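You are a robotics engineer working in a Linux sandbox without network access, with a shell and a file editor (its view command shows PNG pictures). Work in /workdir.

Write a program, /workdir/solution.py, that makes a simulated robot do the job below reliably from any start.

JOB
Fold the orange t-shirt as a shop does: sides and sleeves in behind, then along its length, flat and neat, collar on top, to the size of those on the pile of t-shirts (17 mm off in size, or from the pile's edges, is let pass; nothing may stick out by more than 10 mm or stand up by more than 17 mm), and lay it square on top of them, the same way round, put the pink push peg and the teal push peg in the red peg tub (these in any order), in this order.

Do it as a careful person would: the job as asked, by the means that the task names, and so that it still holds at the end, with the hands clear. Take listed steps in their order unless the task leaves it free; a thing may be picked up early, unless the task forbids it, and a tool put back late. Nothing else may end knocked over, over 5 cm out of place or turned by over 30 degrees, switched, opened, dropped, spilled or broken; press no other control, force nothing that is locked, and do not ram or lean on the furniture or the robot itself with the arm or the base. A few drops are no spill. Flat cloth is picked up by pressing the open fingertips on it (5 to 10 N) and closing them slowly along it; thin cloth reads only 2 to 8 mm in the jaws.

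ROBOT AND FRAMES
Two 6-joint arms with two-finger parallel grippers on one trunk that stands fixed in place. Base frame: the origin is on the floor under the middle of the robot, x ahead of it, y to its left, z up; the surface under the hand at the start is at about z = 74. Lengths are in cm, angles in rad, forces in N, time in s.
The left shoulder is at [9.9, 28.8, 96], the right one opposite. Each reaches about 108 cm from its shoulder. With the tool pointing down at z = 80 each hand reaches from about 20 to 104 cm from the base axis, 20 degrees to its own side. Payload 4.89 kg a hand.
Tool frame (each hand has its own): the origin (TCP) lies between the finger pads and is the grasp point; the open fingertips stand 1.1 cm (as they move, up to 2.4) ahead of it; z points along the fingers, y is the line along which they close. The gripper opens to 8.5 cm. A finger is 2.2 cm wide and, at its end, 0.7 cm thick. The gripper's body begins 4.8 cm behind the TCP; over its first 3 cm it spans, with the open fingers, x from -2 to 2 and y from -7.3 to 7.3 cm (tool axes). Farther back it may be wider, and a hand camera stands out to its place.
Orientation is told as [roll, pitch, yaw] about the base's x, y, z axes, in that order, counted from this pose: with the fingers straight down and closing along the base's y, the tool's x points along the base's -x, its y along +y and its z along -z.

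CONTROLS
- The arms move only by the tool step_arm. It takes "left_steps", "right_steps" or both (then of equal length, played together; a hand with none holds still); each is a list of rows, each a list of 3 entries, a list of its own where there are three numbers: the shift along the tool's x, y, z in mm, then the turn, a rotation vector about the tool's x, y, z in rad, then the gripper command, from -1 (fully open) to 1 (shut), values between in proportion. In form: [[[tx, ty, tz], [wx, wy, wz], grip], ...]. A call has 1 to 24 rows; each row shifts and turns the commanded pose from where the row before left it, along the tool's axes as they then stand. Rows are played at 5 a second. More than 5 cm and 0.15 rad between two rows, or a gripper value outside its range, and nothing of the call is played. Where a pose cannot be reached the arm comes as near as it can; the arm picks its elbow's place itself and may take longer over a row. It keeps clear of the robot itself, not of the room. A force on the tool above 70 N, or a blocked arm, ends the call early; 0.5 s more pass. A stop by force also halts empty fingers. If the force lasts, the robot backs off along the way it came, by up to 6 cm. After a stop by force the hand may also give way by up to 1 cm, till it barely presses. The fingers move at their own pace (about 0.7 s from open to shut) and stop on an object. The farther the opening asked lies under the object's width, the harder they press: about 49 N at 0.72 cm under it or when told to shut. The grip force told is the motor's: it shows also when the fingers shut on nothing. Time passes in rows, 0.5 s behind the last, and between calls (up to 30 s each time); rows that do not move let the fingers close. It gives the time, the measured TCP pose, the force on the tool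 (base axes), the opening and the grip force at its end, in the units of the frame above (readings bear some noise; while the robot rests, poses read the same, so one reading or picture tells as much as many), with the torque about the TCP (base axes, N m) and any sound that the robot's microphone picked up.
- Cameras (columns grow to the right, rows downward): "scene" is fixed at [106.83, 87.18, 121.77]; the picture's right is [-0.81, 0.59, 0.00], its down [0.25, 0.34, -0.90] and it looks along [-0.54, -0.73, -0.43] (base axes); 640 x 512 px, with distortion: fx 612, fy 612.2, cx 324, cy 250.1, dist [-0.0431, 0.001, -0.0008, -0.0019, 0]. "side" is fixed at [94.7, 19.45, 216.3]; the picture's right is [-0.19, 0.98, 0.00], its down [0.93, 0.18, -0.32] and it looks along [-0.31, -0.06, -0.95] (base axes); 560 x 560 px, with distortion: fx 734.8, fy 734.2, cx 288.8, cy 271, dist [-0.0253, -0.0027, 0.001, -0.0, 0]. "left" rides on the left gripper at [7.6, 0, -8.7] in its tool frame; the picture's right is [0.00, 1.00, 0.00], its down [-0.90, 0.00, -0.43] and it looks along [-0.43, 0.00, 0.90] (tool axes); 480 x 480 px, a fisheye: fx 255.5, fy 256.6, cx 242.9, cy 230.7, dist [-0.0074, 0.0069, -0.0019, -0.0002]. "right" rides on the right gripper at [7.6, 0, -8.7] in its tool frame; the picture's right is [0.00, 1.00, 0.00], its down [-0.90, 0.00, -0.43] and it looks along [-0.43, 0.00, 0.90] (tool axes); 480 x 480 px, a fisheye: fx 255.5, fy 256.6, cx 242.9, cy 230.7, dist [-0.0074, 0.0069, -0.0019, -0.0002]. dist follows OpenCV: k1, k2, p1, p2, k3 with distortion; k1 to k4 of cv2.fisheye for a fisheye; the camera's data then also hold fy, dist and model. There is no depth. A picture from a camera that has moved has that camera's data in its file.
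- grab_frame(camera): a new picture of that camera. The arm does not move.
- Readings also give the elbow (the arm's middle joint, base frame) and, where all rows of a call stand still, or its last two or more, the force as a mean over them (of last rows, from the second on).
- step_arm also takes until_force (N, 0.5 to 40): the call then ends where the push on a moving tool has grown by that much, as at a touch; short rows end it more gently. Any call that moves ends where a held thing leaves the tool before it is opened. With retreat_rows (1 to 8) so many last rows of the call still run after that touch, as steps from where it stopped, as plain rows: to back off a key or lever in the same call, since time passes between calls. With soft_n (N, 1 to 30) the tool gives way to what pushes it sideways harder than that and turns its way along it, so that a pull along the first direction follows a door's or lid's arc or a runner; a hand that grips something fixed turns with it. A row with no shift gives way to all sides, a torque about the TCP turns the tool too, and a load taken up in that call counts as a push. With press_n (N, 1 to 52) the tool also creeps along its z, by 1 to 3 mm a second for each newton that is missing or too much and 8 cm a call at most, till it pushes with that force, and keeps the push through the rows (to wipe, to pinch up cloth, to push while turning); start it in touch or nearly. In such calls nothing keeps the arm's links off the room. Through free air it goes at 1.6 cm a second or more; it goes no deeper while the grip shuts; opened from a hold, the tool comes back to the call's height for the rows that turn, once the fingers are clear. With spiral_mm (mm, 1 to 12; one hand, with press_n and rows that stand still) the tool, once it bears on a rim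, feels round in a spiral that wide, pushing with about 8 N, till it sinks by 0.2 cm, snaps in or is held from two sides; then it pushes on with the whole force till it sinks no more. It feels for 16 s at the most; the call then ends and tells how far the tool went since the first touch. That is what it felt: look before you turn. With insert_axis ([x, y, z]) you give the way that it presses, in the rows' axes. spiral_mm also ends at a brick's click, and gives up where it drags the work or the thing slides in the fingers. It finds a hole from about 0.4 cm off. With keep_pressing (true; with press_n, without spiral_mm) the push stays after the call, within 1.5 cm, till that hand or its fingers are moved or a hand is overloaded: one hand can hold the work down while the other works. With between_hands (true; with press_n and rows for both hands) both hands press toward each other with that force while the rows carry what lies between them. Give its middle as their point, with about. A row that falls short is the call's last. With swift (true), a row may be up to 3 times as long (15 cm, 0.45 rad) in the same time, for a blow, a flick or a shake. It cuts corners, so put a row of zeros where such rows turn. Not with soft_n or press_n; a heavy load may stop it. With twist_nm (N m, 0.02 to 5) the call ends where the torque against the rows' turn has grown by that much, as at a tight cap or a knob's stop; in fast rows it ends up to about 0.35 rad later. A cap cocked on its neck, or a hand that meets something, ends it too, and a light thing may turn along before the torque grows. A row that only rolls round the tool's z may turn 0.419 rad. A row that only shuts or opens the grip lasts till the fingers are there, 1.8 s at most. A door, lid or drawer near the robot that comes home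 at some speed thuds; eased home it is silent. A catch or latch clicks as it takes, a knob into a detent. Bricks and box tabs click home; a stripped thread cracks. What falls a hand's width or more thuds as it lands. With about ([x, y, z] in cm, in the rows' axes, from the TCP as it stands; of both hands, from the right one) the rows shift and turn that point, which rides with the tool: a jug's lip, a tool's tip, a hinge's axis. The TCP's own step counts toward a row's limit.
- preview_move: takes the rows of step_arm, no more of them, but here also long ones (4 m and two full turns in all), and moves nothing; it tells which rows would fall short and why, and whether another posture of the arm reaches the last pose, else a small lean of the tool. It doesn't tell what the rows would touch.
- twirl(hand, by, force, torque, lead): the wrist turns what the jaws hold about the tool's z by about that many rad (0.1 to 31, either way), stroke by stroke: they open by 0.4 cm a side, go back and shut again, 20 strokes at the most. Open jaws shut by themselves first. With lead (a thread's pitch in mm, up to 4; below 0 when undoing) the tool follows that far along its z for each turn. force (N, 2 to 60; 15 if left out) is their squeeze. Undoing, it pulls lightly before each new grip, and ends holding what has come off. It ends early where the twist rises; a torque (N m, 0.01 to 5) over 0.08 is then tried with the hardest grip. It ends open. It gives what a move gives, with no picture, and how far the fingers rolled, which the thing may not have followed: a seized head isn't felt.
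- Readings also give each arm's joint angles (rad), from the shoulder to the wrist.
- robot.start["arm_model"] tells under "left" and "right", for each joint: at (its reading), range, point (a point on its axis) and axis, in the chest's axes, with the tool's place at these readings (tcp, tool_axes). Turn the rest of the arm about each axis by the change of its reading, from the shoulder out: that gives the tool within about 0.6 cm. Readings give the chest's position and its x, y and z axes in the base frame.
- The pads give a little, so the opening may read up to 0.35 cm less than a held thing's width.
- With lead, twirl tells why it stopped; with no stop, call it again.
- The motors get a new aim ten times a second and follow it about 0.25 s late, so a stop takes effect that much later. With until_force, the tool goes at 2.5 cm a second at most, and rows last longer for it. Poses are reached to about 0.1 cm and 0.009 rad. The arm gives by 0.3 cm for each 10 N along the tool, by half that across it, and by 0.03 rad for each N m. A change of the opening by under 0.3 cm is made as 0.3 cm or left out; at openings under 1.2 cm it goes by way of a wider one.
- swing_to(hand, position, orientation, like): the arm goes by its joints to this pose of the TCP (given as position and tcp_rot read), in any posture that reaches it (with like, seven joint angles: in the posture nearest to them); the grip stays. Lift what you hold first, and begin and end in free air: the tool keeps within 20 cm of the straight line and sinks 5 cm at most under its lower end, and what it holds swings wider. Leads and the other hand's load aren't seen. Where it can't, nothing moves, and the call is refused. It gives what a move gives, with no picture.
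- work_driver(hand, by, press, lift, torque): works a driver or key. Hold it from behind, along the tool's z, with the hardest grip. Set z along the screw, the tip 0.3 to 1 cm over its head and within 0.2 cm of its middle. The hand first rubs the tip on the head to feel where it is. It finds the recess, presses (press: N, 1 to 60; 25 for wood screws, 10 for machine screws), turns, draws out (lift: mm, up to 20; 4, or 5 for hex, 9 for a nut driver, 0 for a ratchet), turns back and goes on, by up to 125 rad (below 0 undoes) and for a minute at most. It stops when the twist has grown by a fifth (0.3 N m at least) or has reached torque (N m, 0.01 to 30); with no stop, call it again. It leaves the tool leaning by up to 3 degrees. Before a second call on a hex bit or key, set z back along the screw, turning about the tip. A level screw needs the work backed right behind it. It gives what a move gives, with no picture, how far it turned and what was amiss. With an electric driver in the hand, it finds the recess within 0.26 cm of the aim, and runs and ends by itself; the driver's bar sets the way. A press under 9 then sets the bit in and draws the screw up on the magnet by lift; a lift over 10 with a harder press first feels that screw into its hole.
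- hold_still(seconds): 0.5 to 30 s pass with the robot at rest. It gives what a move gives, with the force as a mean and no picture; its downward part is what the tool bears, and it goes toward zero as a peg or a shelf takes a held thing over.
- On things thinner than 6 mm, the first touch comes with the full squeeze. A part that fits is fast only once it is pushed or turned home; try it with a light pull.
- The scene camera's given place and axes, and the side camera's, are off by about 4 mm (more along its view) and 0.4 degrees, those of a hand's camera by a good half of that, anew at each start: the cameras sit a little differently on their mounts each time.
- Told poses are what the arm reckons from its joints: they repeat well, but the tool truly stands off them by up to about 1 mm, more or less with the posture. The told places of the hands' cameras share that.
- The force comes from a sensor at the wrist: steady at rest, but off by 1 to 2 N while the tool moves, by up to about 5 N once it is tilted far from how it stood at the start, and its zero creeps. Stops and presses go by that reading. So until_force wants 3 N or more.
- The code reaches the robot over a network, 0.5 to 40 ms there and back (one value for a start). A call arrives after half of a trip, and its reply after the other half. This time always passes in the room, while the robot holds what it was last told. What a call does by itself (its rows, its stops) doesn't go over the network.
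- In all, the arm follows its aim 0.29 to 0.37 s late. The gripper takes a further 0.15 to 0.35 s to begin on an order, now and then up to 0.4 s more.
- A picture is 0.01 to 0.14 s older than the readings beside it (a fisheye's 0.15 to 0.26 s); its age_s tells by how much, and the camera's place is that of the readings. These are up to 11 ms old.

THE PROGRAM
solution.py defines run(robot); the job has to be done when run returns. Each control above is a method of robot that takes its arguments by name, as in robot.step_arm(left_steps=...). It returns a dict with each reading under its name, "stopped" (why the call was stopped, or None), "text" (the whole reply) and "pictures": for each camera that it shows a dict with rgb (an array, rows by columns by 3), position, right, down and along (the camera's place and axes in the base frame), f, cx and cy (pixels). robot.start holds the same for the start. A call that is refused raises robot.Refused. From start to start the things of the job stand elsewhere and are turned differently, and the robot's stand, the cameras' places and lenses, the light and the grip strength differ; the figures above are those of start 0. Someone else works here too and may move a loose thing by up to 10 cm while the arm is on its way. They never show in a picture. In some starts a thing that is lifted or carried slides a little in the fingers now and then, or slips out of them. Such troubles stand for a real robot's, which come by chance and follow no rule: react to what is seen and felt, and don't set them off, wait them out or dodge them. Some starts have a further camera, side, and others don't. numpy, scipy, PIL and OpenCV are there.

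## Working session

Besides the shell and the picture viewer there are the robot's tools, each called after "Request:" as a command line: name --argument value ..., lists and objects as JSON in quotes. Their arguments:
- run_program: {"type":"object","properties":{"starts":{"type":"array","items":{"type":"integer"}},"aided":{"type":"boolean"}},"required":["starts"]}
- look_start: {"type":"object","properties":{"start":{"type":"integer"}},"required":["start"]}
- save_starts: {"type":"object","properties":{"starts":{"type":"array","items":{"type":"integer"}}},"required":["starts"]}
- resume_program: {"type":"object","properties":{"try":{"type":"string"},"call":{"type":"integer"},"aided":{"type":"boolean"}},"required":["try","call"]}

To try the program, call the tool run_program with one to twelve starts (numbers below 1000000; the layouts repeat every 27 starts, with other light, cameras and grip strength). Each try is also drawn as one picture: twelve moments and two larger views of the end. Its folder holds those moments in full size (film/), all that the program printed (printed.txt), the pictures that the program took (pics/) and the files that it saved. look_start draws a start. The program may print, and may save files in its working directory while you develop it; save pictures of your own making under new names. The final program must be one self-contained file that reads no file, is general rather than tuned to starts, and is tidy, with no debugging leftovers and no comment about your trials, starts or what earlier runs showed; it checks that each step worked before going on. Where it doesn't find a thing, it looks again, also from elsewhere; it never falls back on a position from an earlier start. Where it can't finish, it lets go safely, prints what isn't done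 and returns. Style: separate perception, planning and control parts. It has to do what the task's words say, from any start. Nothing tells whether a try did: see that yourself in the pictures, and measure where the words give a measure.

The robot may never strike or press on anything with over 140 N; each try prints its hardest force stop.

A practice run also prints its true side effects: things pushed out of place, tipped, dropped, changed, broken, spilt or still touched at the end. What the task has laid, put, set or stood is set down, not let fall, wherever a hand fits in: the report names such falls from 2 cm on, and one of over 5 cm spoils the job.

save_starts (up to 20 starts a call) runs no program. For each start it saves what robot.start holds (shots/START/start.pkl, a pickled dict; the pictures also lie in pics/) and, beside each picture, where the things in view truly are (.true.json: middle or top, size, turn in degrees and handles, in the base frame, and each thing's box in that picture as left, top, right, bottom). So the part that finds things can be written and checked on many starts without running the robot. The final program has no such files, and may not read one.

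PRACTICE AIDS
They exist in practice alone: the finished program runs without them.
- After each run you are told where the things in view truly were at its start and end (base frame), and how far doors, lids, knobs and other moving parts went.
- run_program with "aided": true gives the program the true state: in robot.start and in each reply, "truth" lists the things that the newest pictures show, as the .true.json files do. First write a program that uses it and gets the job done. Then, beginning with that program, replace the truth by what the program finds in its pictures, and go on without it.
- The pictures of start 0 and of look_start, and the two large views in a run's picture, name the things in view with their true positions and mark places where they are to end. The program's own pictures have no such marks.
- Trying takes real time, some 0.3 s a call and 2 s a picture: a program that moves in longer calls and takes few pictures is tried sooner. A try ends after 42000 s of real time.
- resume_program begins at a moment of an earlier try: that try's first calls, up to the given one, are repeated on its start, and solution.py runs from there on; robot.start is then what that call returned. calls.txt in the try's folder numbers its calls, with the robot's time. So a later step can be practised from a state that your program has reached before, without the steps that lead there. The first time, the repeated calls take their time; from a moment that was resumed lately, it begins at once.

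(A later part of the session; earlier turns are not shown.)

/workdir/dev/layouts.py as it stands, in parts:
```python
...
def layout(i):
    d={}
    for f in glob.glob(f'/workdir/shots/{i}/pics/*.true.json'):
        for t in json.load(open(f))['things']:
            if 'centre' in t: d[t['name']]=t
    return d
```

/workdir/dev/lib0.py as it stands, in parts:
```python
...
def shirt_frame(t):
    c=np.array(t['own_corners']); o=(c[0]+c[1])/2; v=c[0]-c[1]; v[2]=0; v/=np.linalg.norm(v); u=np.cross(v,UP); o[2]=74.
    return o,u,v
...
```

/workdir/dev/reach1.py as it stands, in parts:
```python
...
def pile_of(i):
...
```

```bash
cd /workdir; ls; ls dev runs; cat dev/lib0.py dev/fold0.py
```

```text
__pycache__
dev
pics
runs
shots
solution.py
start0
view
dev:
e1.py
e2.py
e3.py
e4.py
e5.py
e6.py
e7.py
e8.py
fake.py
fd0.py
fold0.py
geo.py
kin.py
lay0.py
layouts.py
lib0.py
mont.py
reach1.py
tops.py
tops2.py

runs:
003_start0
004_start0
004_start15
005_start25
006_start25
007_start0
007_start13
007_start18
007_start21
007_start5
007_start7
008_start0
008_start13
008_start18
008_start20
008_start21
008_start25
008_start5
008_start7
009_start14
009_start24
012_start113
012_start140
012_start167
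012_start194
012_start221
012_start248
012_start275
012_start302
012_start32
012_start5
012_start59
012_start86
import numpy as np, cv2, json, time
from scipy.spatial.transform import Rotation as Rot
def log(*a):
    with open('log.txt','a') as f: print(*a,file=f)
R0=np.diag([-1.,1,-1]); UP=np.array([0,0,1.])
def rpy(r): return Rot.from_euler('xyz',r).as_matrix()@R0
def down(yaw): return rpy([0,0,yaw])
def turn(axis,a): return Rot.from_rotvec(np.asarray(axis,float)/np.linalg.norm(axis)*a).as_matrix()
def gcmd(w): return float(np.clip(1-2*w/8.5,-1,1))
class Bot:
    def __init__(s,robot):
        s.r=robot; s.last=robot.start
        s.w={h:(8.5 if robot.start[h+'_grip_width']>8 else 0. if robot.start[h+'_grip_width']<1.3 else robot.start[h+'_grip_width']) for h in('left','right')}
    def pose(s,h): return np.array(s.last[h+'_position'],float), rpy(s.last[h+'_tcp_rot'])
    def say(s,tag):
        l=s.last
        log(tag,'t=%.1f'%l['clock'],l['stopped'] or '',*['| %s %s %s F%s w%.2f g%.0f'%(h[0],l[h+'_position'],l[h+'_tcp_rot'],l[h+'_force'],l[h+'_grip_width'],l[h+'_finger_force']) for h in('left','right')])
    def play(s,paths,tag='',**kw):
        n=len(next(iter(paths.values())))
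        rows={}
        for h,path in paths.items():
            p,R=s.pose(h); out=[]
            for q,Q,w in path:
                out.append([(R.T@(q-p)*10).tolist(),Rot.from_matrix(R.T@Q).as_rotvec().tolist(),gcmd(w)]); p,R=q,Q
            rows[h]=out; s.w[h]=path[-1][2]
        for i in range(0,n,24):
            s.last=s.r.step_arm(**{h+'_steps':r[i:i+24] for h,r in rows.items()},**kw)
            if s.last['stopped']: break
        s.say(tag); return s.last
    def go(s,goals,step=4.0,ang=0.14,tag='',**kw):
        """goals: hand -> list of (p,R,w) waypoints"""
        goals={h:(g if isinstance(g,list) else [g]) for h,g in goals.items()}
        cur={h:(*s.pose(h),s.w[h]) for h in goals}; paths={h:[] for h in goals}
        for k in range(len(next(iter(goals.values())))):
            nxt={h:tuple(c if g is None else g for c,g in zip(cur[h],goals[h][k])) for h in goals}
            rv={h:Rot.from_matrix(cur[h][1].T@nxt[h][1]).as_rotvec() for h in goals}
            n=max(1,*[int(np.ceil(max(np.linalg.norm(nxt[h][0]-cur[h][0])/step,np.linalg.norm(rv[h])/ang))) for h in goals])
            for h in goals:
                for i in range(1,n+1):
                    t=i/n; paths[h].append((cur[h][0]+t*(np.asarray(nxt[h][0])-cur[h][0]),cur[h][1]@Rot.from_rotvec(rv[h]*t).as_matrix(),cur[h][2]+t*(nxt[h][2]-cur[h][2])))
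            cur=nxt
        return s.play(paths,tag,**kw)
    def raw(s,tag='',**kw):
        s.last=s.r.step_arm(**kw); s.say(tag); return s.last
    def pic(s,*cams):
        out=[]
        for c in cams:
            r=s.r.grab_frame(camera=c); out.append(r['pictures'][c]); s.truth=r.get('truth')
        return out
def thing(truth,name):
    if isinstance(truth,dict): truth=truth['things']
    for t in truth:
        if t['name']==name and 'centre' in t: return t
def shirt_frame(t):
    c=np.array(t['own_corners']); o=(c[0]+c[1])/2; v=c[0]-c[1]; v[2]=0; v/=np.linalg.norm(v); u=np.cross(v,UP); o[2]=74.
    return o,u,v
SIDE={'left':1,'right':-1}; TIP=2.4
def stretch(h,p,R):
    W=p-24.2*R[:,2]-np.array([6,42*SIDE[h],96.]); d=np.hypot(*W[:2]); rho=np.sqrt(max(d*d-13.4**2,1))
    a=np.arctan2(W[1],W[0])+SIDE[h]*np.arcsin(13.4/d); e=np.array([np.cos(a),np.sin(a),0])
    t=np.arctan2(R[:,2]@e,-R[2,2])
    return np.hypot(rho-10*np.cos(t),W[2]-10*np.sin(t))
def tip(p,R,w): return (p-TIP*R[:,2],R,w)
OTHER={'left':'right','right':'left'}; T0=time.time()
def pinch(b,hands,w0,shift=None,force=7,n=6):
    Z=[[0,0,0],[0,0,0]]
    b.raw('press',**{h+'_steps':[Z+[gcmd(w0)]]*5 for h in hands},press_n=force)
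    ws=list(np.linspace(w0,1.4,n)[1:])+[0.35,0,0]; rows={}
    for h in hands:
        R=b.pose(h)[1]; prev=w0; rr=[]
        for w in ws:
            d=(shift[h] if shift else np.zeros(3))*(prev-max(w,.35))/(w0-.35); prev=max(w,.35)
            rr.append([(R.T@d*10+[0.02,0,0]).tolist(),[0,0,0],gcmd(w if w>1 else 0)])
        rows[h+'_steps']=rr; b.w[h]=0
    b.raw('pinch',**rows,press_n=force)
def show(b,tag,F,*cams):
    import pickle
    ps=b.pic(*cams); o,u,v=F
    for c,p in zip(cams,ps):
        cv2.imwrite(f'x_{tag}_{c}.png',p['rgb'][...,::-1]); json.dump({k:(x.tolist() if hasattr(x,'tolist') else x) for k,x in p.items() if k!='rgb'},open(f'x_{tag}_{c}.json','w'))
    t=thing(b.truth,'orange t-shirt'); L=lambda q:[round(float((np.array(q)-o)@e),1) for e in(u,v,UP)]
    if t: log('#',tag,'T%d'%(time.time()-T0),'own',[L(q) for q in t['own_corners']],'cor',[L(q) for q in t['corners']],'neck',L(t['neck']),'mid',L(t['centre']),'top %.1f'%(t['top_z']-o[2]),t['lies_open'],{k:x for k,x in t.items() if k not in('name','centre','corners','top_z','own_corners','lies_open','neck')})
    return t
def seqs(f,l):
    l=[f(*x) for x in l]; return {k:[x[k] for x in l] for k in l[0]}
def side_fold(b,F,h,tag,a=9.6,w0=3.2,roll=.5,nroll=.3,pitch=0,H=16,D=15,over=1.5,slack=0,uf=40,un=2,pull=0,far=0):
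    o,u,v=F; sg=SIDE[h]; yaw=np.arctan2(u[1],u[0]); n=OTHER[h]
    P=lambda a_,c,z:o+a_*u+sg*c*v+z*UP
    def both(c,z,r,w,e=0):
        return {h:tip(P(uf+e*pull,c+far,z+1.1*np.sin(pitch)),turn(u,-sg*r*roll)@turn(v,-pitch)@down(yaw),w),n:tip(P(un-e*pull,c,z),turn(u,-sg*r*nroll)@down(yaw),w)}
    b.go(seqs(both,[(a,12,0,w0),(a,.6,0,w0)]),tag='above')
    s=(w0-.35)/2
    pinch(b,[h,n],w0,{k:-sg*v*s for k in SIDE})
    c=a-s
    b.go(seqs(both,[(c-.12*D,.3*H,.3,0,1),(c-.35*D,.62*H,.6,0,1),(c-.65*D,.87*H,1,0,1),(c-D,H,1,0,1)]),step=3,tag='lift'); pass
    b.go(seqs(both,[(c-D,H-2.5,1,0,1),(c-7-slack,7,1,0,1)]),step=2.,tag='lay'); pass
    b.go(seqs(both,[(c-2.5-slack,2.5,1,0,1),(c-.5,1.4,1,0,1),(c+over,1.3,1,0,1)]),step=1.6,tag='lay'); pass
    c+=over
    b.go(seqs(both,[(c,1.4,1,2,1),(c+.05,1.45,1,2,1),(c+.1,1.5,1,2,1),(c+2,4,1,2,1),(c+3,9,.7,2,1)]),step=3,tag='open')
    b.go({h:(P(14,20,28),down(yaw),8.5),n:(P(10,-16,28),down(yaw),8.5)},step=4.8,tag='park'); return show(b,tag+'4',F,'left','right','scene','side')
def frame_from_side(t,sg):
    c=np.array(t['own_corners']); hem,sl=(c[0],c[3]) if sg>0 else (c[1],c[2])
    d=sl-hem; yaw=np.arctan2(d[1],d[0])-sg*np.arctan2(8.6,34.7)
    u=np.array([np.cos(yaw),np.sin(yaw),0]); v=np.cross(UP,u); o=hem-sg*16.65*v; o[2]=74
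    return o,u,v
def frame_panel(t,F):
    c=np.array(sorted(t['corners'],key=lambda q:q@F[1])); o=(c[0]+c[1])/2; o[2]=74
    d=(c[2]+c[3])/2-o; d[2]=0; u=d/np.linalg.norm(d); return o,u,np.cross(UP,u)
def cross(F,h,a,c,z,r,w,lean=0):
    o,u,v=F; s=SIDE[h]; yaw=np.arctan2(u[1],u[0])
    return tip(o+a*u+c*v+z*UP,turn(v,-r)@turn(u,-s*lean)@down(yaw-s*np.pi/2),w)
def on_pile(b,F,PF,depth,tilt=.7):
    o,u,v=F; w=b.w['right']
    f=lambda a,z,r=tilt,w=0:{'right':cross(PF,'right',a,0,z,r,w)}
    b.go(seqs(f,[(21,25,.5)]),step=4,tag='carry'); show(b,'P1',PF,'left','right','scene','side')
    b.go(seqs(f,[(21,19.5),(depth+9,8)]),step=2.2,tag='lay'); show(b,'P2',PF,'scene','side')
    b.go(seqs(f,[(depth+3.5,3),(depth+1.5,1.8),(depth,1.6)]),step=1.8,tag='lay'); show(b,'P3',PF,'right','scene','side')
    b.go(seqs(f,[(depth,1.6,tilt,2.6),(depth-.05,1.65,tilt,2.6),(depth-.1,1.7,tilt,2.6),(depth-3,3.5,tilt,2.6),(depth-4,9,tilt,2.6)]),step=2.5,tag='open')
    b.go({'right':(PF[0]+6*PF[1]+26*UP,down(np.arctan2(PF[1][1],PF[1][0]))@turn([0,1,0],-.3),8.5)},step=4.8,tag='park'); show(b,'P4',PF,'left','right','scene','side')
```

```bash
cd /workdir; cat dev/fd0.py dev/e8.py dev/kin.py dev/fake.py
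```

```text
L0={'left':0,'right':0}; BOTH=['left','right']; EX=np.array([1.,0,0]); EY=np.array([0,1.,0])
def frame(o,yaw): u=np.array([np.cos(yaw),np.sin(yaw),0]); return np.array([o[0],o[1],74.]),u,np.cross(UP,u)
def yaw_of(F): return np.arctan2(F[1][1],F[1][0])
def reach(h,p,R,w,axis,lo=0,hi=.8):
    for t in np.arange(lo,hi,.02):
        x=tip(p+1.1*np.sin(t)*UP,turn(axis,-t)@R,w)
        if stretch(h,*x[:2])<79.8: break
    return x
def pair(c,Q,r,w,g,lean,hands):
    return {h:tip(c+SIDE[h]*g*Q[:,1],Q@turn(EY,-r)@turn(EX,-SIDE[h]*lean[h])@down(-SIDE[h]*np.pi/2),w) for h in hands}
def sweep(b,F,keys,g=6.5,lean=L0,hands=BOTH,step=2.5,tag=''):
    o,u,v=F; Q=np.column_stack([u,v,UP])
    f=lambda a,z,r,w=0:{h:(x[0]+UP*1.1*np.sin(lean[h]),x[1],x[2]) for h,x in pair(o+a*u+z*UP,Q,r,w,g,lean,hands).items()}
    b.go(seqs(f,keys),step=step,tag=tag)
def flip(b,F,G,s,a=9.6,w0=3.2,roll=.6,bulge=2,drag=1.5,uf=40.3,un=2):
    h='left' if s>0 else 'right'; n=OTHER[h]; o,u,v=F; y0=yaw_of(F); y1=yaw_of(G)+s*np.pi; mid=(uf+un)/2; half=(uf-un)/2
    def both(c,y,z,r,w=0,rf=1,rn=1):
        _,e,m=frame(c,y); c=np.array([c[0],c[1],74+z])
        A=reach(h,c+half*e,turn(e,s*r*rf)@down(y+np.pi),w,m)
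        return {h:A,n:reach(n,c-half*e,turn(e,s*r*rn)@down(y),w,-m)}
    c0=o+mid*u+s*a*v
    p,R=b.pose(h); b.go({h:[(p,down(-s*1.5),8.5),(p,down(y0-s*np.pi),8.5)]},tag='yaw')
    b.go(seqs(both,[(c0,y0,12,0,w0),(c0,y0,.6,0,w0)]),step=4.8,tag='above'); pinch(b,[h,n],w0)
    Lh=25.3+a-w0/2; top=Lh+2.5; at=lambda m:G[0]-mid*G[1]+s*m*G[2]; c1=c0-s*12*v-3*u; c2=at(-25.3-drag-1)
    b.go(seqs(both,[(c0-s*2*v,y0,7,0),(c0-s*8*v-u,y0,20,0),(c1,y0,top,0)]),step=3.6,tag='lift'); show(b,'A1',F,'scene','side')
    K=[(c1+(c2-c1)*t**2-np.sin(np.pi*t)*4*EX,y0+(y1-y0)*t,top,roll*t**2,0,1,0) for t in np.linspace(0,1,9)[1:]]
    b.go(seqs(both,K),step=4,ang=.145,tag='turn'); show(b,'A2',F,'scene','side')
    K=[]
    for t in (0,.2,.4,.6,.8,.92,1):
        k=bulge*np.sin(np.pi*t)**.7; K.append((at(-25.3+Lh*t+k+drag*(t-1)+.3),y1,Lh*(1-t)+k*.5+1.3*t,roll,0,1-.3*t,.7*t))
    b.go(seqs(both,K[:5]),step=2.8,tag='lay'); show(b,'A3',F,'scene','side')
    b.go(seqs(both,K[5:]),step=1.8,tag='lay'); m=Lh-25.3+.3
    b.go(seqs(both,[(at(m+d),y1,z,roll,2.2,.7,.7) for d,z in((0,1.35),(.05,1.4),(.1,1.45),(1.6,4),(2,9))]),step=3,tag='open')
    b.go({n:(G[0]-14*G[1]-s*8*G[2]+26*UP,None,8.5),h:(G[0]-38*G[1]+s*2*G[2]+26*UP,None,8.5)},step=4.8,tag='park')
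    b.go({n:(None,turn(UP,-s*1.5)@b.pose(n)[1],8.5)}); b.go({n:(None,down(yaw_of(G)),8.5),h:(None,down(yaw_of(G)),8.5)})
    return show(b,'A4',G,'left','right','scene','side')
def open_side_frame(t,s):
    c=np.array(t['own_corners']); hem,sl=(c[1],c[2]) if s>0 else (c[0],c[3])
    d=hem-sl; yaw=np.arctan2(d[1],d[0])-s*np.arctan2(8.6,34.7); _,u,v=frame(hem,yaw)
    return frame(hem+s*16.65*v,yaw)
def flap(b,G,s,c=9.75,w0=2.6,inset=.3,roll=.5,us=32,skew=.46,peak=.9,over=.4):
    n='left' if s>0 else 'right'; h=OTHER[n]; o,u,v=G; y=yaw_of(G); d=inset+.7+w0/2
    P=lambda a,m,z:o-a*u-s*m*v+z*UP
    eh=16.65-d; es=20.4+(us-24.8)*.495-d*np.cos(skew); ua=us+d*np.sin(skew)
    def both(f,z,r,w=0,dz=0,dm=0):
        rh=eh-w0/2-c; rs=es-w0/2-c; e=abs(f)==1; t=(1-f)/2
        mh=c+f*rh+(w0/2 if f==1 else 0)-over*t-dm; ms=c+f*rs+(w0/2 if f==1 else 0)-over*t-dm
        return {h:reach(h,P(2.2,mh,z*rh+dz),turn(u,-s*r)@down(y),w,v),n:tip(P(ua,ms,z*rs+dz),turn(u,-s*r)@down(y+s*skew*f),w)}
    b.go(seqs(both,[(1,0,0,w0,12),(1,0,0,w0,.6)]),step=4.8,tag='above'); pinch(b,[h,n],w0); show(b,'B0',G,'left','right')
    b.go(seqs(both,[(.85,.45*peak,.1*roll,0,.3),(.45,.85*peak,.3*roll,0,.5),(0,peak,.6*roll,0,.8)]),step=2.4,tag='lift'); show(b,'B1',G,'scene','side')
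    b.go(seqs(both,[(-.45,.75*peak,roll,0,1),(-.8,.35*peak,roll,0,1.1),(-1,0,roll,0,1.3)]),step=2,tag='lay'); show(b,'B2',G,'left','right','scene')
    b.go(seqs(both,[(-1,0,roll,2.4,z,m) for m,z in((0,1.35),(.05,1.4),(.1,1.45),(2,3.5),(3,9))]),step=3,tag='open')
    b.go({h:(o-14*u-s*14*v+26*UP,down(y),8.5),n:(o-32*u+s*14*v+26*UP,down(y),8.5)},step=4.8,tag='park')
    return show(b,'B4',G,'left','right','scene','side')
def strip_frame(t,G):
    c=np.array(t['own_corners']); o=(c[0]+c[1])/2; k=np.array(sorted(t['corners'],key=lambda q:-(np.array(q)@G[1]))); o=(k[0]+k[1])/2
    d=o-np.array(t['neck']); return frame(o,np.arctan2(d[1],d[0])),np.linalg.norm(d[:2])
def halve(b,G,neck,w0=2.8,inset=.2,short=1.3,peak=.85,r=-.5,g=6.5):
    d=inset+.7+w0/2; k=dict(g=g,lean={'left':.15,'right':.15})
    sweep(b,G,[(-d-8,14,0,w0),(-d,5,0,w0),(-d,1.1,0,w0)],step=4.8,tag='above',**k); pinch(b,BOTH,w0); show(b,'C0',G,'left','right')
    end=neck-short; c=end/2; L=c-d-w0/2
    K=[(-c+L*np.cos(t)-.3*t/np.pi,L*np.sin(t)*(1-(1-peak)*np.sin(t)**.5)+1.6*t/np.pi,r*min(1,t/2.4)) for t in np.radians([18,42,66,90,114,138,160,180])]
    sweep(b,G,K[:4],step=3.2,tag='lift',**k); show(b,'C1',G,'right','scene','side')
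    sweep(b,G,K[4:],step=2.5,tag='lay',**k); show(b,'C2',G,'right','scene'); a,z,_=K[-1]
    sweep(b,G,[(a,z,r,2.4),(a-.05,z+.05,r,2.4),(a-.1,z+.1,r,2.4),(a-2,z+2.3,r,2.4),(a-2,z+8,r*.5,2.4),(-33,22,0,8.5)],step=3,tag='open',**k)
    return show(b,'C4',G,'left','right','scene','side')
def transfer(b,G,PF,neck,fold,w0=3.4,back=1.4,r0=.1,r=.4,drag=2.5,brush=3,g=6.5,shift=0,force=7):
    k=dict(g=g,lean={'left':.35,'right':.05}); p=-neck+back
    sweep(b,G,[(p,9,r0,w0),(p,1.8,r0,w0)],step=4.8,tag='above',**k); pinch(b,BOTH,w0,{h:G[1]*shift for h in BOTH},force); show(b,'T0',G,'left','right','scene')
    L=fold-p-w0/2+.3
    sweep(b,G,[(fold-L*.9,L*.4,r0),(fold-L*.55,L*.8,0),(fold-L*.15,L+1,0),(fold,L+9,0)],step=3,tag='lift',**k); show(b,'T1',G,'left','right','scene','side')
    sweep(b,PF,[(-drag-1,L+3,0),(-drag,L+.3,0)],step=3.4,tag='carry',**k); show(b,'P1',PF,'right','scene')
    K=[(.3+np.cos(t)*L*(1-.07*np.sin(2*t))-drag*t/1.57,.3+np.sin(t)*L*(1-.07*np.sin(2*t))+1.7*(1-t/1.57),r*(1-t/1.57)) for t in np.radians([74,58,42,26,12,0])]
    sweep(b,PF,K,step=2.2,tag='lay',**k); show(b,'P3',PF,'left','right','scene','side'); a,z,_=K[-1]
    sweep(b,PF,[(a,z,r,3),(a+.05,z+.05,r,3),(a+.1,z+.1,r,3),(a+brush,z+.6,r,3),(a+brush-2*r,z+7,r,3)],step=2.5,tag='open',**k)
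def final(b,PF):
    y=yaw_of(PF)
    b.go({'left':(np.array([55,2,102.]),None,8.5)},step=4.8,tag='park')
    b.go({'right':(PF[0]+13*PF[1]+25*UP,down(y),8.5)},step=4.8,tag='park'); show(b,'P4',PF,'right','scene','side')
    b.go({'right':(PF[0]+11*PF[1]+17*PF[2]+10*UP,turn(PF[1],-.55)@down(y-np.pi/2),8.5)},step=4.8,tag='park'); show(b,'P5',PF,'right')
FAKE=False
VAR=[(5,{},{},{},{}),
(32,dict(bulge=0.5),dict(roll=0),dict(r=0),dict(r=0,brush=0)),
(59,dict(bulge=3.5,drag=3),dict(peak=.7),dict(peak=.7),dict(w0=4.5,back=2)),
(86,dict(roll=.3),dict(w0=3.2,inset=0),dict(short=.7),dict(r=.5,brush=0)),
(113,dict(a=9.3),dict(c=9.4,skew=0,us=33),dict(r=-.8),dict(shift=1.2,back=.8,w0=4)),
(140,dict(roll=.9),dict(roll=.8,over=.8),dict(g=7.3,short=2),dict(g=7.5,back=2.2,w0=4,r0=.2)),
(167,{},dict(inset=.8),dict(inset=.8),dict(force=10,r=-.15,brush=2)),
(194,dict(w0=2.6),dict(us=30.5),dict(g=6),dict(g=6,w0=2.8,back=1,drag=4))]
KEY=[50.0,51.12,53.2,55.79,55.69,47.98]+[58.18, 55.18]
def run(robot):
    b=Bot(robot); _,k1,k2,k3,k4=VAR[KEY.index(robot.start['left_position'][0])]; log(k1,k2,k3,k4); s=1
    F=shirt_frame(thing(robot.start['truth'],'orange t-shirt')); G=frame((88,6),0)
    t=flip(b,F,G,s,**k1); G=G if FAKE else open_side_frame(t,s)
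    t=flap(b,G,s,**k2); G,n=(G,43.3) if FAKE else strip_frame(t,G)
    t=halve(b,G,n,**k3)
    if not FAKE:
        k=np.array(sorted(t['corners'],key=lambda q:-(np.array(q)@G[1]))); f=(k[0]+k[1])/2; d=f-np.array(t['neck']); G=frame(f,np.arctan2(d[1],d[0])); n=np.linalg.norm(d[:2])
    else: G=frame(G[0]-21.3*G[1],0); n=22
    y=np.radians(30); pu=np.array([np.cos(y),np.sin(y),0]); PF=(np.array([65.6,-40.3,80.2])-11.45*pu,pu,np.cross(UP,pu))
    transfer(b,G,PF,n,0,**k4); final(b,PF)
def arm(h,p,R):
    """returns (stretch, q6, capsules)"""
    s=SIDE[h]; B=np.array([6,42*s,96.]); z=R[:,2]; W=p-24.2*z; D=W-B; d=np.hypot(*D[:2])
    a=np.arctan2(D[1],D[0])+s*np.arcsin(min(13.4/d,1)); e=np.array([np.cos(a),np.sin(a),0]); n=np.array([-e[1],e[0],0])
    a5=np.cross(z,n); a5/=np.linalg.norm(a5); W2=W-10*a5; W1=W2+s*12.7*n
    x,y=(W1-B)@e,W1[2]-96; L=np.hypot(x,y); c=np.clip((L*L+42.5**2-39.2**2)/(2*L*42.5),-1,1); t=np.arctan2(y,x)+np.arccos(c)
    E=B+42.5*(np.cos(t)*e+np.sin(t)*UP); S=-s*13.8*n
    q6=s*np.arctan2(R[:,0]@np.cross(z,a5),-R[:,0]@a5)
    caps=[(B+S,E+S,5.6),(E+S,E+s*2*n,6),(E,W1,4.3),(W1+s*3*n,W2,4.2),(W2-4*a5,W,4.2),(W-4*z,p-8*z,4.2),(p-8*z,p+z,2.5),(p-7*z-5*R[:,1],p-7*z+5*R[:,1],2.2),(p-10*z-6*R[:,0],p-9*z+8.5*R[:,0],2.2)]
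    return L,q6,caps
def gap(A,B):
    t=np.linspace(0,1,9)[:,None]
    P=[(np.vstack([a+t*(b-a) for a,b,r in C]),np.repeat([r for _,_,r in C],9)) for C in (A,B)]
    return (np.linalg.norm(P[0][0][:,None]-P[1][0][None],axis=2)-P[0][1][:,None]-P[1][1][None]).min()
"""kinematics-only stand-in: checks row limits and arm stretch of solution.py"""
import sys,pickle,os,numpy as np,importlib.util
sys.path.insert(0,'/workdir/dev'); from lib0 import *; from layouts import layout; from reach1 import pile_of
exec(open('/workdir/dev/kin.py').read())
class Fake:
    class Refused(Exception): pass
    def __init__(s,i):
        s.start=pickle.load(open(f'/workdir/shots/{i}/start.pkl','rb')); L=layout(i); c,y,_=pile_of(i%27)
        L['folded blue t-shirt']={'name':'folded blue t-shirt','centre':[*c,79.2],'yaw':y-90}; s.start['truth']=list(L.values()); s.cur=dict(s.start); s.worst=[]; s.t=0
    def step_arm(s,**kw):
        s.cur=dict(s.cur); P={h:[np.array(s.cur[h+'_position']),rpy(s.cur[h+'_tcp_rot'])] for h in SIDE}; n=len(kw.get('left_steps') or kw['right_steps']); assert n<=24
        wo=q=0; g=99
        for i in range(n):
            for h in SIDE:
                if h+'_steps' in kw:
                    t,w,_=kw[h+'_steps'][i]; assert np.linalg.norm(t)<=50 and np.linalg.norm(w)<=.15,(t,w)
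                    P[h]=[P[h][0]+P[h][1]@t/10,P[h][1]@Rot.from_rotvec(w).as_matrix()]
            A=[arm(h,*P[h]) for h in SIDE]; wo=max(wo,A[0][0],A[1][0]); q=max(q,abs(A[0][1]),abs(A[1][1])); g=min(g,gap(A[0][2],A[1][2]))
        for h in SIDE: s.cur[h+'_position']=P[h][0].round(2).tolist(); s.cur[h+'_tcp_rot']=Rot.from_matrix(P[h][1]@R0).as_euler('xyz').round(3).tolist()
        s.t+=.5+.2*n; s.cur['clock']=s.t
        if wo>80.5 or q>3.02 or g<3.5: s.worst.append((round(s.t),'L%.1f q%.2f g%.1f'%(wo,q,g)))
        return s.cur
    def grab_frame(s,camera): return s.start
os.makedirs('/tmp/fk',exist_ok=True); os.chdir('/tmp/fk')
sp=importlib.util.spec_from_file_location('sol','/workdir/solution.py'); m=importlib.util.module_from_spec(sp); sp.loader.exec_module(m)
m.FAKE=True
for i in map(int,sys.argv[1:]):
    f=Fake(i); m.run(f); print(i,'t',round(f.t),f.worst)
```

View /workdir/start0/pics/000_side.png

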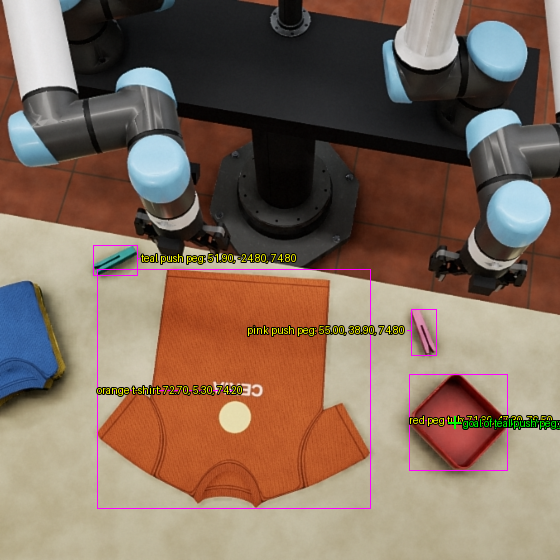

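```bash
cd /workdir; cat dev/geo.py dev/layouts.py dev/reach1.py dev/mont.py dev/tops2.py; cat shots/5/pics/*side*.true.json | head -80
```

```text
import numpy as np, cv2, pickle, json
def project(cam, P):
    P=np.asarray(P,float); d=P-np.asarray(cam['position'])
    x=d@np.asarray(cam['right']); y=d@np.asarray(cam['down']); z=d@np.asarray(cam['along'])
    k=np.asarray(cam.get('dist',[0]*5),float)
    if cam.get('model')=='fisheye':
        r=np.hypot(x,y)+1e-9; th=np.arctan2(r,z); t2=th*th
        td=th*(1+t2*(k[0]+t2*(k[1]+t2*(k[2]+t2*k[3]))))
        u=x/r*td; v=y/r*td; ok=th<1.15
    else:
        zz=np.maximum(z,1e-3); a=x/zz; b=y/zz; r2=a*a+b*b
        g=1+r2*(k[0]+r2*(k[1]+r2*k[4]))
        u=a*g+2*k[2]*a*b+k[3]*(r2+2*a*a); v=b*g+k[2]*(r2+2*b*b)+2*k[3]*a*b; ok=(z>1)&(r2<1)
    return cam['f']*u+cam['cx'], cam.get('fy',cam['f'])*v+cam['cy'], ok
def topview(cam, c, yaw, half, z, res=0.1):
    hx,hy=(half,half) if np.isscalar(half) else half
    a=np.arange(hx,-hx,-res); b=np.arange(hy,-hy,-res)
    A,B=np.meshgrid(a,b,indexing='ij')
    P=np.stack([c[0]+A*np.cos(yaw)-B*np.sin(yaw), c[1]+A*np.sin(yaw)+B*np.cos(yaw), np.full_like(A,z)],-1)
    u,v,ok=project(cam,P); u[~ok]=-9
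    return cv2.remap(np.ascontiguousarray(cam['rgb']),u.astype('f4'),v.astype('f4'),cv2.INTER_CUBIC)
def load(png):
    cam=json.load(open(png[:-4]+'.json')); cam['rgb']=cv2.imread(png)[...,::-1].copy(); return cam
def grid(im,res=0.1,step=5):
    im=im.copy(); h,w=im.shape[:2]; s=step/res
    for i in np.arange(-20,21):
        y=int(round(h/2+i*s)); x=int(round(w/2+i*s))
        if 0<=y<h: im[y,::3]=(0,0,0) if i else (255,0,255)
        if 0<=x<w: im[::3,x]=(0,0,0) if i else (255,0,255)
    return im
import json,glob,pickle,numpy as np
def layout(i):
    d={}
    for f in glob.glob(f'/workdir/shots/{i}/pics/*.true.json'):
        for t in json.load(open(f))['things']:
            if 'centre' in t: d[t['name']]=t
    return d
import sys; sys.path.insert(0,'/workdir/dev')
from lib0 import *; from layouts import *; import geo
def pile_of(i):
    b=layout(i).get('folded blue t-shirt')
    if b: return np.array(b['centre'][:2]),b['yaw']+90,''
    s=pickle.load(open(f'/workdir/shots/{i}/start.pkl','rb')); best=None
    for c in s['pictures'].values():
        im=geo.topview(c,(75,-40),0,30,79.8,.2).astype(float); m=((im[...,2]>1.5*im[...,0])&(im[...,2]>1.15*im[...,1])&(im[...,2]>60)).astype('u1')
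        k,l,st,_=cv2.connectedComponentsWithStats(m)
        if k<2: continue
        j=1+np.argmax(st[1:,4]); (cx,cy),(w,h),an=cv2.minAreaRect(np.argwhere(l==j)[:,::-1].astype('f4')); e=abs(w*h*.04-410)
        if best is None or e<best[0]: best=(e,np.array([105-cy*.2,-10-cx*.2]),-((an+45)%90-45))
    return best[1],best[2],'~'
EDGE={0:45.8,1:55.8,2:40.8,3:50.8,4:50.8,5:40.8,6:40.8,7:40.8,8:50.8,9:50.8,10:50.8,11:45.8,12:45.8,13:45.8,14:45.8,15:45.8,16:50.8,17:55.8,18:45.8,19:45.8,20:45.8,21:40.8,22:50.8,23:45.8,24:50.8,25:40.8,26:40.8}
if __name__=='__main__':
  for i in range(27):
    c,yaw,f=pile_of(i); y=np.radians(yaw); u=np.array([np.cos(y),np.sin(y),0]); v=np.cross(UP,u); o=np.array([*c,80.2])-11.45*u
    res=[]
    for lean,r in((.3,.6),(.45,.7),(.45,.9)):
      for ph in range(0,60,2):
        p=np.radians(ph); d=-np.cos(p)*u-np.sin(p)*v; ax=np.cross(UP,d); hinge=o+21*u+9*v; worst=0
        for th in np.radians([90,70,45,20,0]):
            M=turn(ax,-th); q=hinge+M@(o+1.5*u+6.8*v-hinge)+UP*1.5*np.cos(th)-d*2*np.sin(th)
            R=M@turn(v,-(r+th))@turn(u,-lean)@down(y-np.pi/2)
            worst=max(worst,stretch('left',*tip(q,R,0)[:2]))
        if worst<80.5: break
      res.append(ph)
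    L=layout(i); o,u,v=shirt_frame(L['orange t-shirt']); sy=np.arctan2(u[1],u[0]); out=[]
    for h,sg in SIDE.items():
        for back,sh,D in ((0,0,14),(max(0,o[0]-16.6*abs(u[1])-EDGE[i]-1.5),2.5,16.5)):
          P=lambda a,c,z:o+(a-back)*u+(c-sg*sh)*v+z*UP
          for pit in range(0,70,2):
            if all(stretch(h,*tip(P(40,sg*c,z),turn(u,-sg*r)@turn(v,-np.radians(pit))@down(sy),0)[:2])<80.7 for c,z,r in [(9.6,0,0),(8.2-D,16,.75)]): break
          out.append(pit)
    print(i,f,c.round(0),round(yaw),'skew',res,'pitch L1 L2 R1 R2',out)
import sys,cv2,numpy as np,glob
# usage: mont.py run cols size name[:x0,y0,x1,y1] ...
run=glob.glob('/workdir/runs/'+sys.argv[1]+'*')[0]; cols=int(sys.argv[2]); S=int(sys.argv[3]); ims=[]
for a in sys.argv[4:]:
    n,*c=a.split(':'); f=sorted(glob.glob(f'{run}/{n}*' if '/' in n else f'{run}/pics/{n}*.png'))[0]; im=cv2.imread(f)
    if c: x0,y0,x1,y1=map(int,c[0].split(',')); im=im[y0:y1,x0:x1]
    k=S/max(im.shape[:2]); im=cv2.resize(im,None,fx=k,fy=k,interpolation=cv2.INTER_CUBIC if k>1 else cv2.INTER_AREA)
    cv2.putText(im,f.split('/')[-1][:-4],(3,14),0,.5,(0,255,255),1); ims.append(im)
H=max(i.shape[0] for i in ims); W=max(i.shape[1] for i in ims)
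ims=[cv2.copyMakeBorder(i,0,H-i.shape[0],0,W-i.shape[1],0) for i in ims]
while len(ims)%cols: ims.append(ims[0]*0)
cv2.imwrite('/workdir/view/a.jpg',np.vstack([np.hstack(ims[i:i+cols]) for i in range(0,len(ims),cols)]),[1,90])
import sys,glob,numpy as np,cv2,ast,re
sys.path.insert(0,'/workdir/dev'); from geo import *
# tops2.py cols half cx cy yaw z file...   (run:name)
cols=int(sys.argv[1]); half,cx,cy,yaw,z=map(float,sys.argv[2:7]); S=1520//cols; res=half*2/S; ims=[]
for a in sys.argv[7:]:
    r,n=a.split(':'); cam=load(glob.glob(f'/workdir/runs/{r}/x_{n}.png')[0])
    t=grid(topview(cam,(cx,cy),np.radians(yaw),half,z,res),res); cv2.putText(t,r[9:]+' '+n,(3,14),0,.5,(0,0,255),1); ims.append(t[:S,:S])
while len(ims)%cols: ims.append(ims[0]*0)
cv2.imwrite('/workdir/view/a.jpg',np.vstack([np.hstack(ims[i:i+cols]) for i in range(0,len(ims),cols)])[...,::-1],[1,88])
{"time_s": 0.0, "things": [{"name": "orange t-shirt", "centre": [68.6, 5.1, 74.2], "corners": [[83.1, -18.6, 74.3], [76.9, 31.5, 74.3], [43.6, 18.8, 74.2], [47.7, -14.3, 74.2]], "top_z": 74.8, "own_corners": [[43.6, 18.8, 74.2], [47.7, -14.3, 74.2], [83.1, -18.6, 74.3], [76.9, 31.5, 74.3]], "lies_open": 1.0, "neck": [88.7, 7.5, 74.2], "box": [68, 163, 333, 408]}, {"name": "pink push peg", "centre": [56.0, 49.1, 74.8], "size": [9.0, 2.0, 1.7], "yaw": -80.0, "tilt": 0, "foot_top_z": [74.0, 75.7], "box": [415, 339, 464, 365]}, {"name": "red peg tub", "top": [77.8, 42.5, 74.4], "size": [12.8, 11.8], "yaw": -104.0}, {"name": "teal push peg", "centre": [64.8, -17.4, 74.8], "size": [9.0, 2.0, 1.7], "yaw": -157.0, "tilt": 0, "foot_top_z": [74.0, 75.7], "box": [118, 198, 138, 243]}, {"name": "red peg tub", "centre": [77.8, 42.5, 76.5], "size": [14.0, 13.0, 5.0], "yaw": -104.0, "tilt": 0, "foot_top_z": [74.0, 79.0], "box":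 [305, 386, 407, 490]}, {"name": "folded blue t-shirt", "centre": [65.6, -40.3, 79.2], "size": [18.9, 22.9, 2.1], "yaw": -60.0, "tilt": 0, "foot_top_z": [78.2, 80.2], "box": [-3, 112, 75, 212]}, {"name": "folded yellow t-shirt", "centre": [65.8, -40.0, 77.1], "size": [18.9, 22.9, 2.1], "yaw": -59.0, "tilt": 0, "foot_top_z": [75.8, 78.3], "box": [-2, 121, 81, 216]}]}
```

```bash
cd /workdir; cat > dev/map.py <<'E'
import sys; sys.path.insert(0,'/workdir/dev')
from lib0 import *; from layouts import *; from reach1 import pile_of,EDGE
def rect(c,yaw,a,b):
    u=np.array([np.cos(yaw),np.sin(yaw)]); v=np.array([-u[1],u[0]]); return np.array([np.array(c[:2])+i*a/2*u+j*b/2*v for i,j in((1,1),(1,-1),(-1,-1),(-1,1))])
HALF=[(0,16.65),(26,16.6),(24.8,20.4),(34.7,25.3),(42.6,9.5),(45,5.5),(43.3,0)]
OUT=np.array(HALF+[(a,-b) for a,b in HALF[-2::-1]])
def scene(i):
    L=layout(i); o,u,v=shirt_frame(L['orange t-shirt']); c,y,_=pile_of(i%27)
    if i%27==14: c=np.array([79.7,-42])
    d={'shirt':o[:2]+OUT[:,:1]*u[:2]+OUT[:,1:]*v[:2],'pile':rect(c,np.radians(y),22.9,18.9)}
    for k,n in(('tub','red peg tub'),('pink','pink push peg'),('teal','teal push peg')):
        if n in L: t=L[n]; d[k]=rect(t['centre'],np.radians(t['yaw']),*t['size'][:2])
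    return d,(o,u,v),EDGE[i%27],(c,np.radians(y))
COL={'shirt':(0,120,255),'pile':(255,80,0),'tub':(0,0,200),'pink':(200,100,255),'teal':(150,150,0),'plan':(0,0,0),'plan2':(0,160,0)}
def draw(i,extra={},K=1.9):
    d,F,e,_=scene(i); d.update(extra); im=np.full((int(85*K),int(140*K),3),235,'u1'); f=lambda P:np.int32([((65-p[1])*K,(115-p[0])*K) for p in P])
    cv2.polylines(im,[f([(e,70),(e,-80)]),f([(30,0),(120,0)])],False,(90,90,90))
    for k,P in d.items():
        if k.startswith('plan'): cv2.polylines(im,[f(P)],True,COL[k])
        else: cv2.fillPoly(im,[f(P)],COL[k])
    cv2.putText(im,str(i),(3,14),0,.5,(0,0,0),1); im[-1]=0; im[:,-1]=0; return im
def sheet(ims):
    ims=ims+[ims[0]*0]*(-len(ims)%6); cv2.imwrite('/workdir/view/a.jpg',np.vstack([np.hstack(ims[i:i+6]) for i in range(0,len(ims),6)]))
if __name__=='__main__':
    sheet([draw(i) for i in range(27)]); print({n for i in range(27) for n in layout(i)})
E
python3 dev/map.py
```

```text
{'folded yellow t-shirt', 'folded blue t-shirt', 'red peg tub', 'pink push peg', 'teal push peg', 'folded green t-shirt', 'orange t-shirt'}
```

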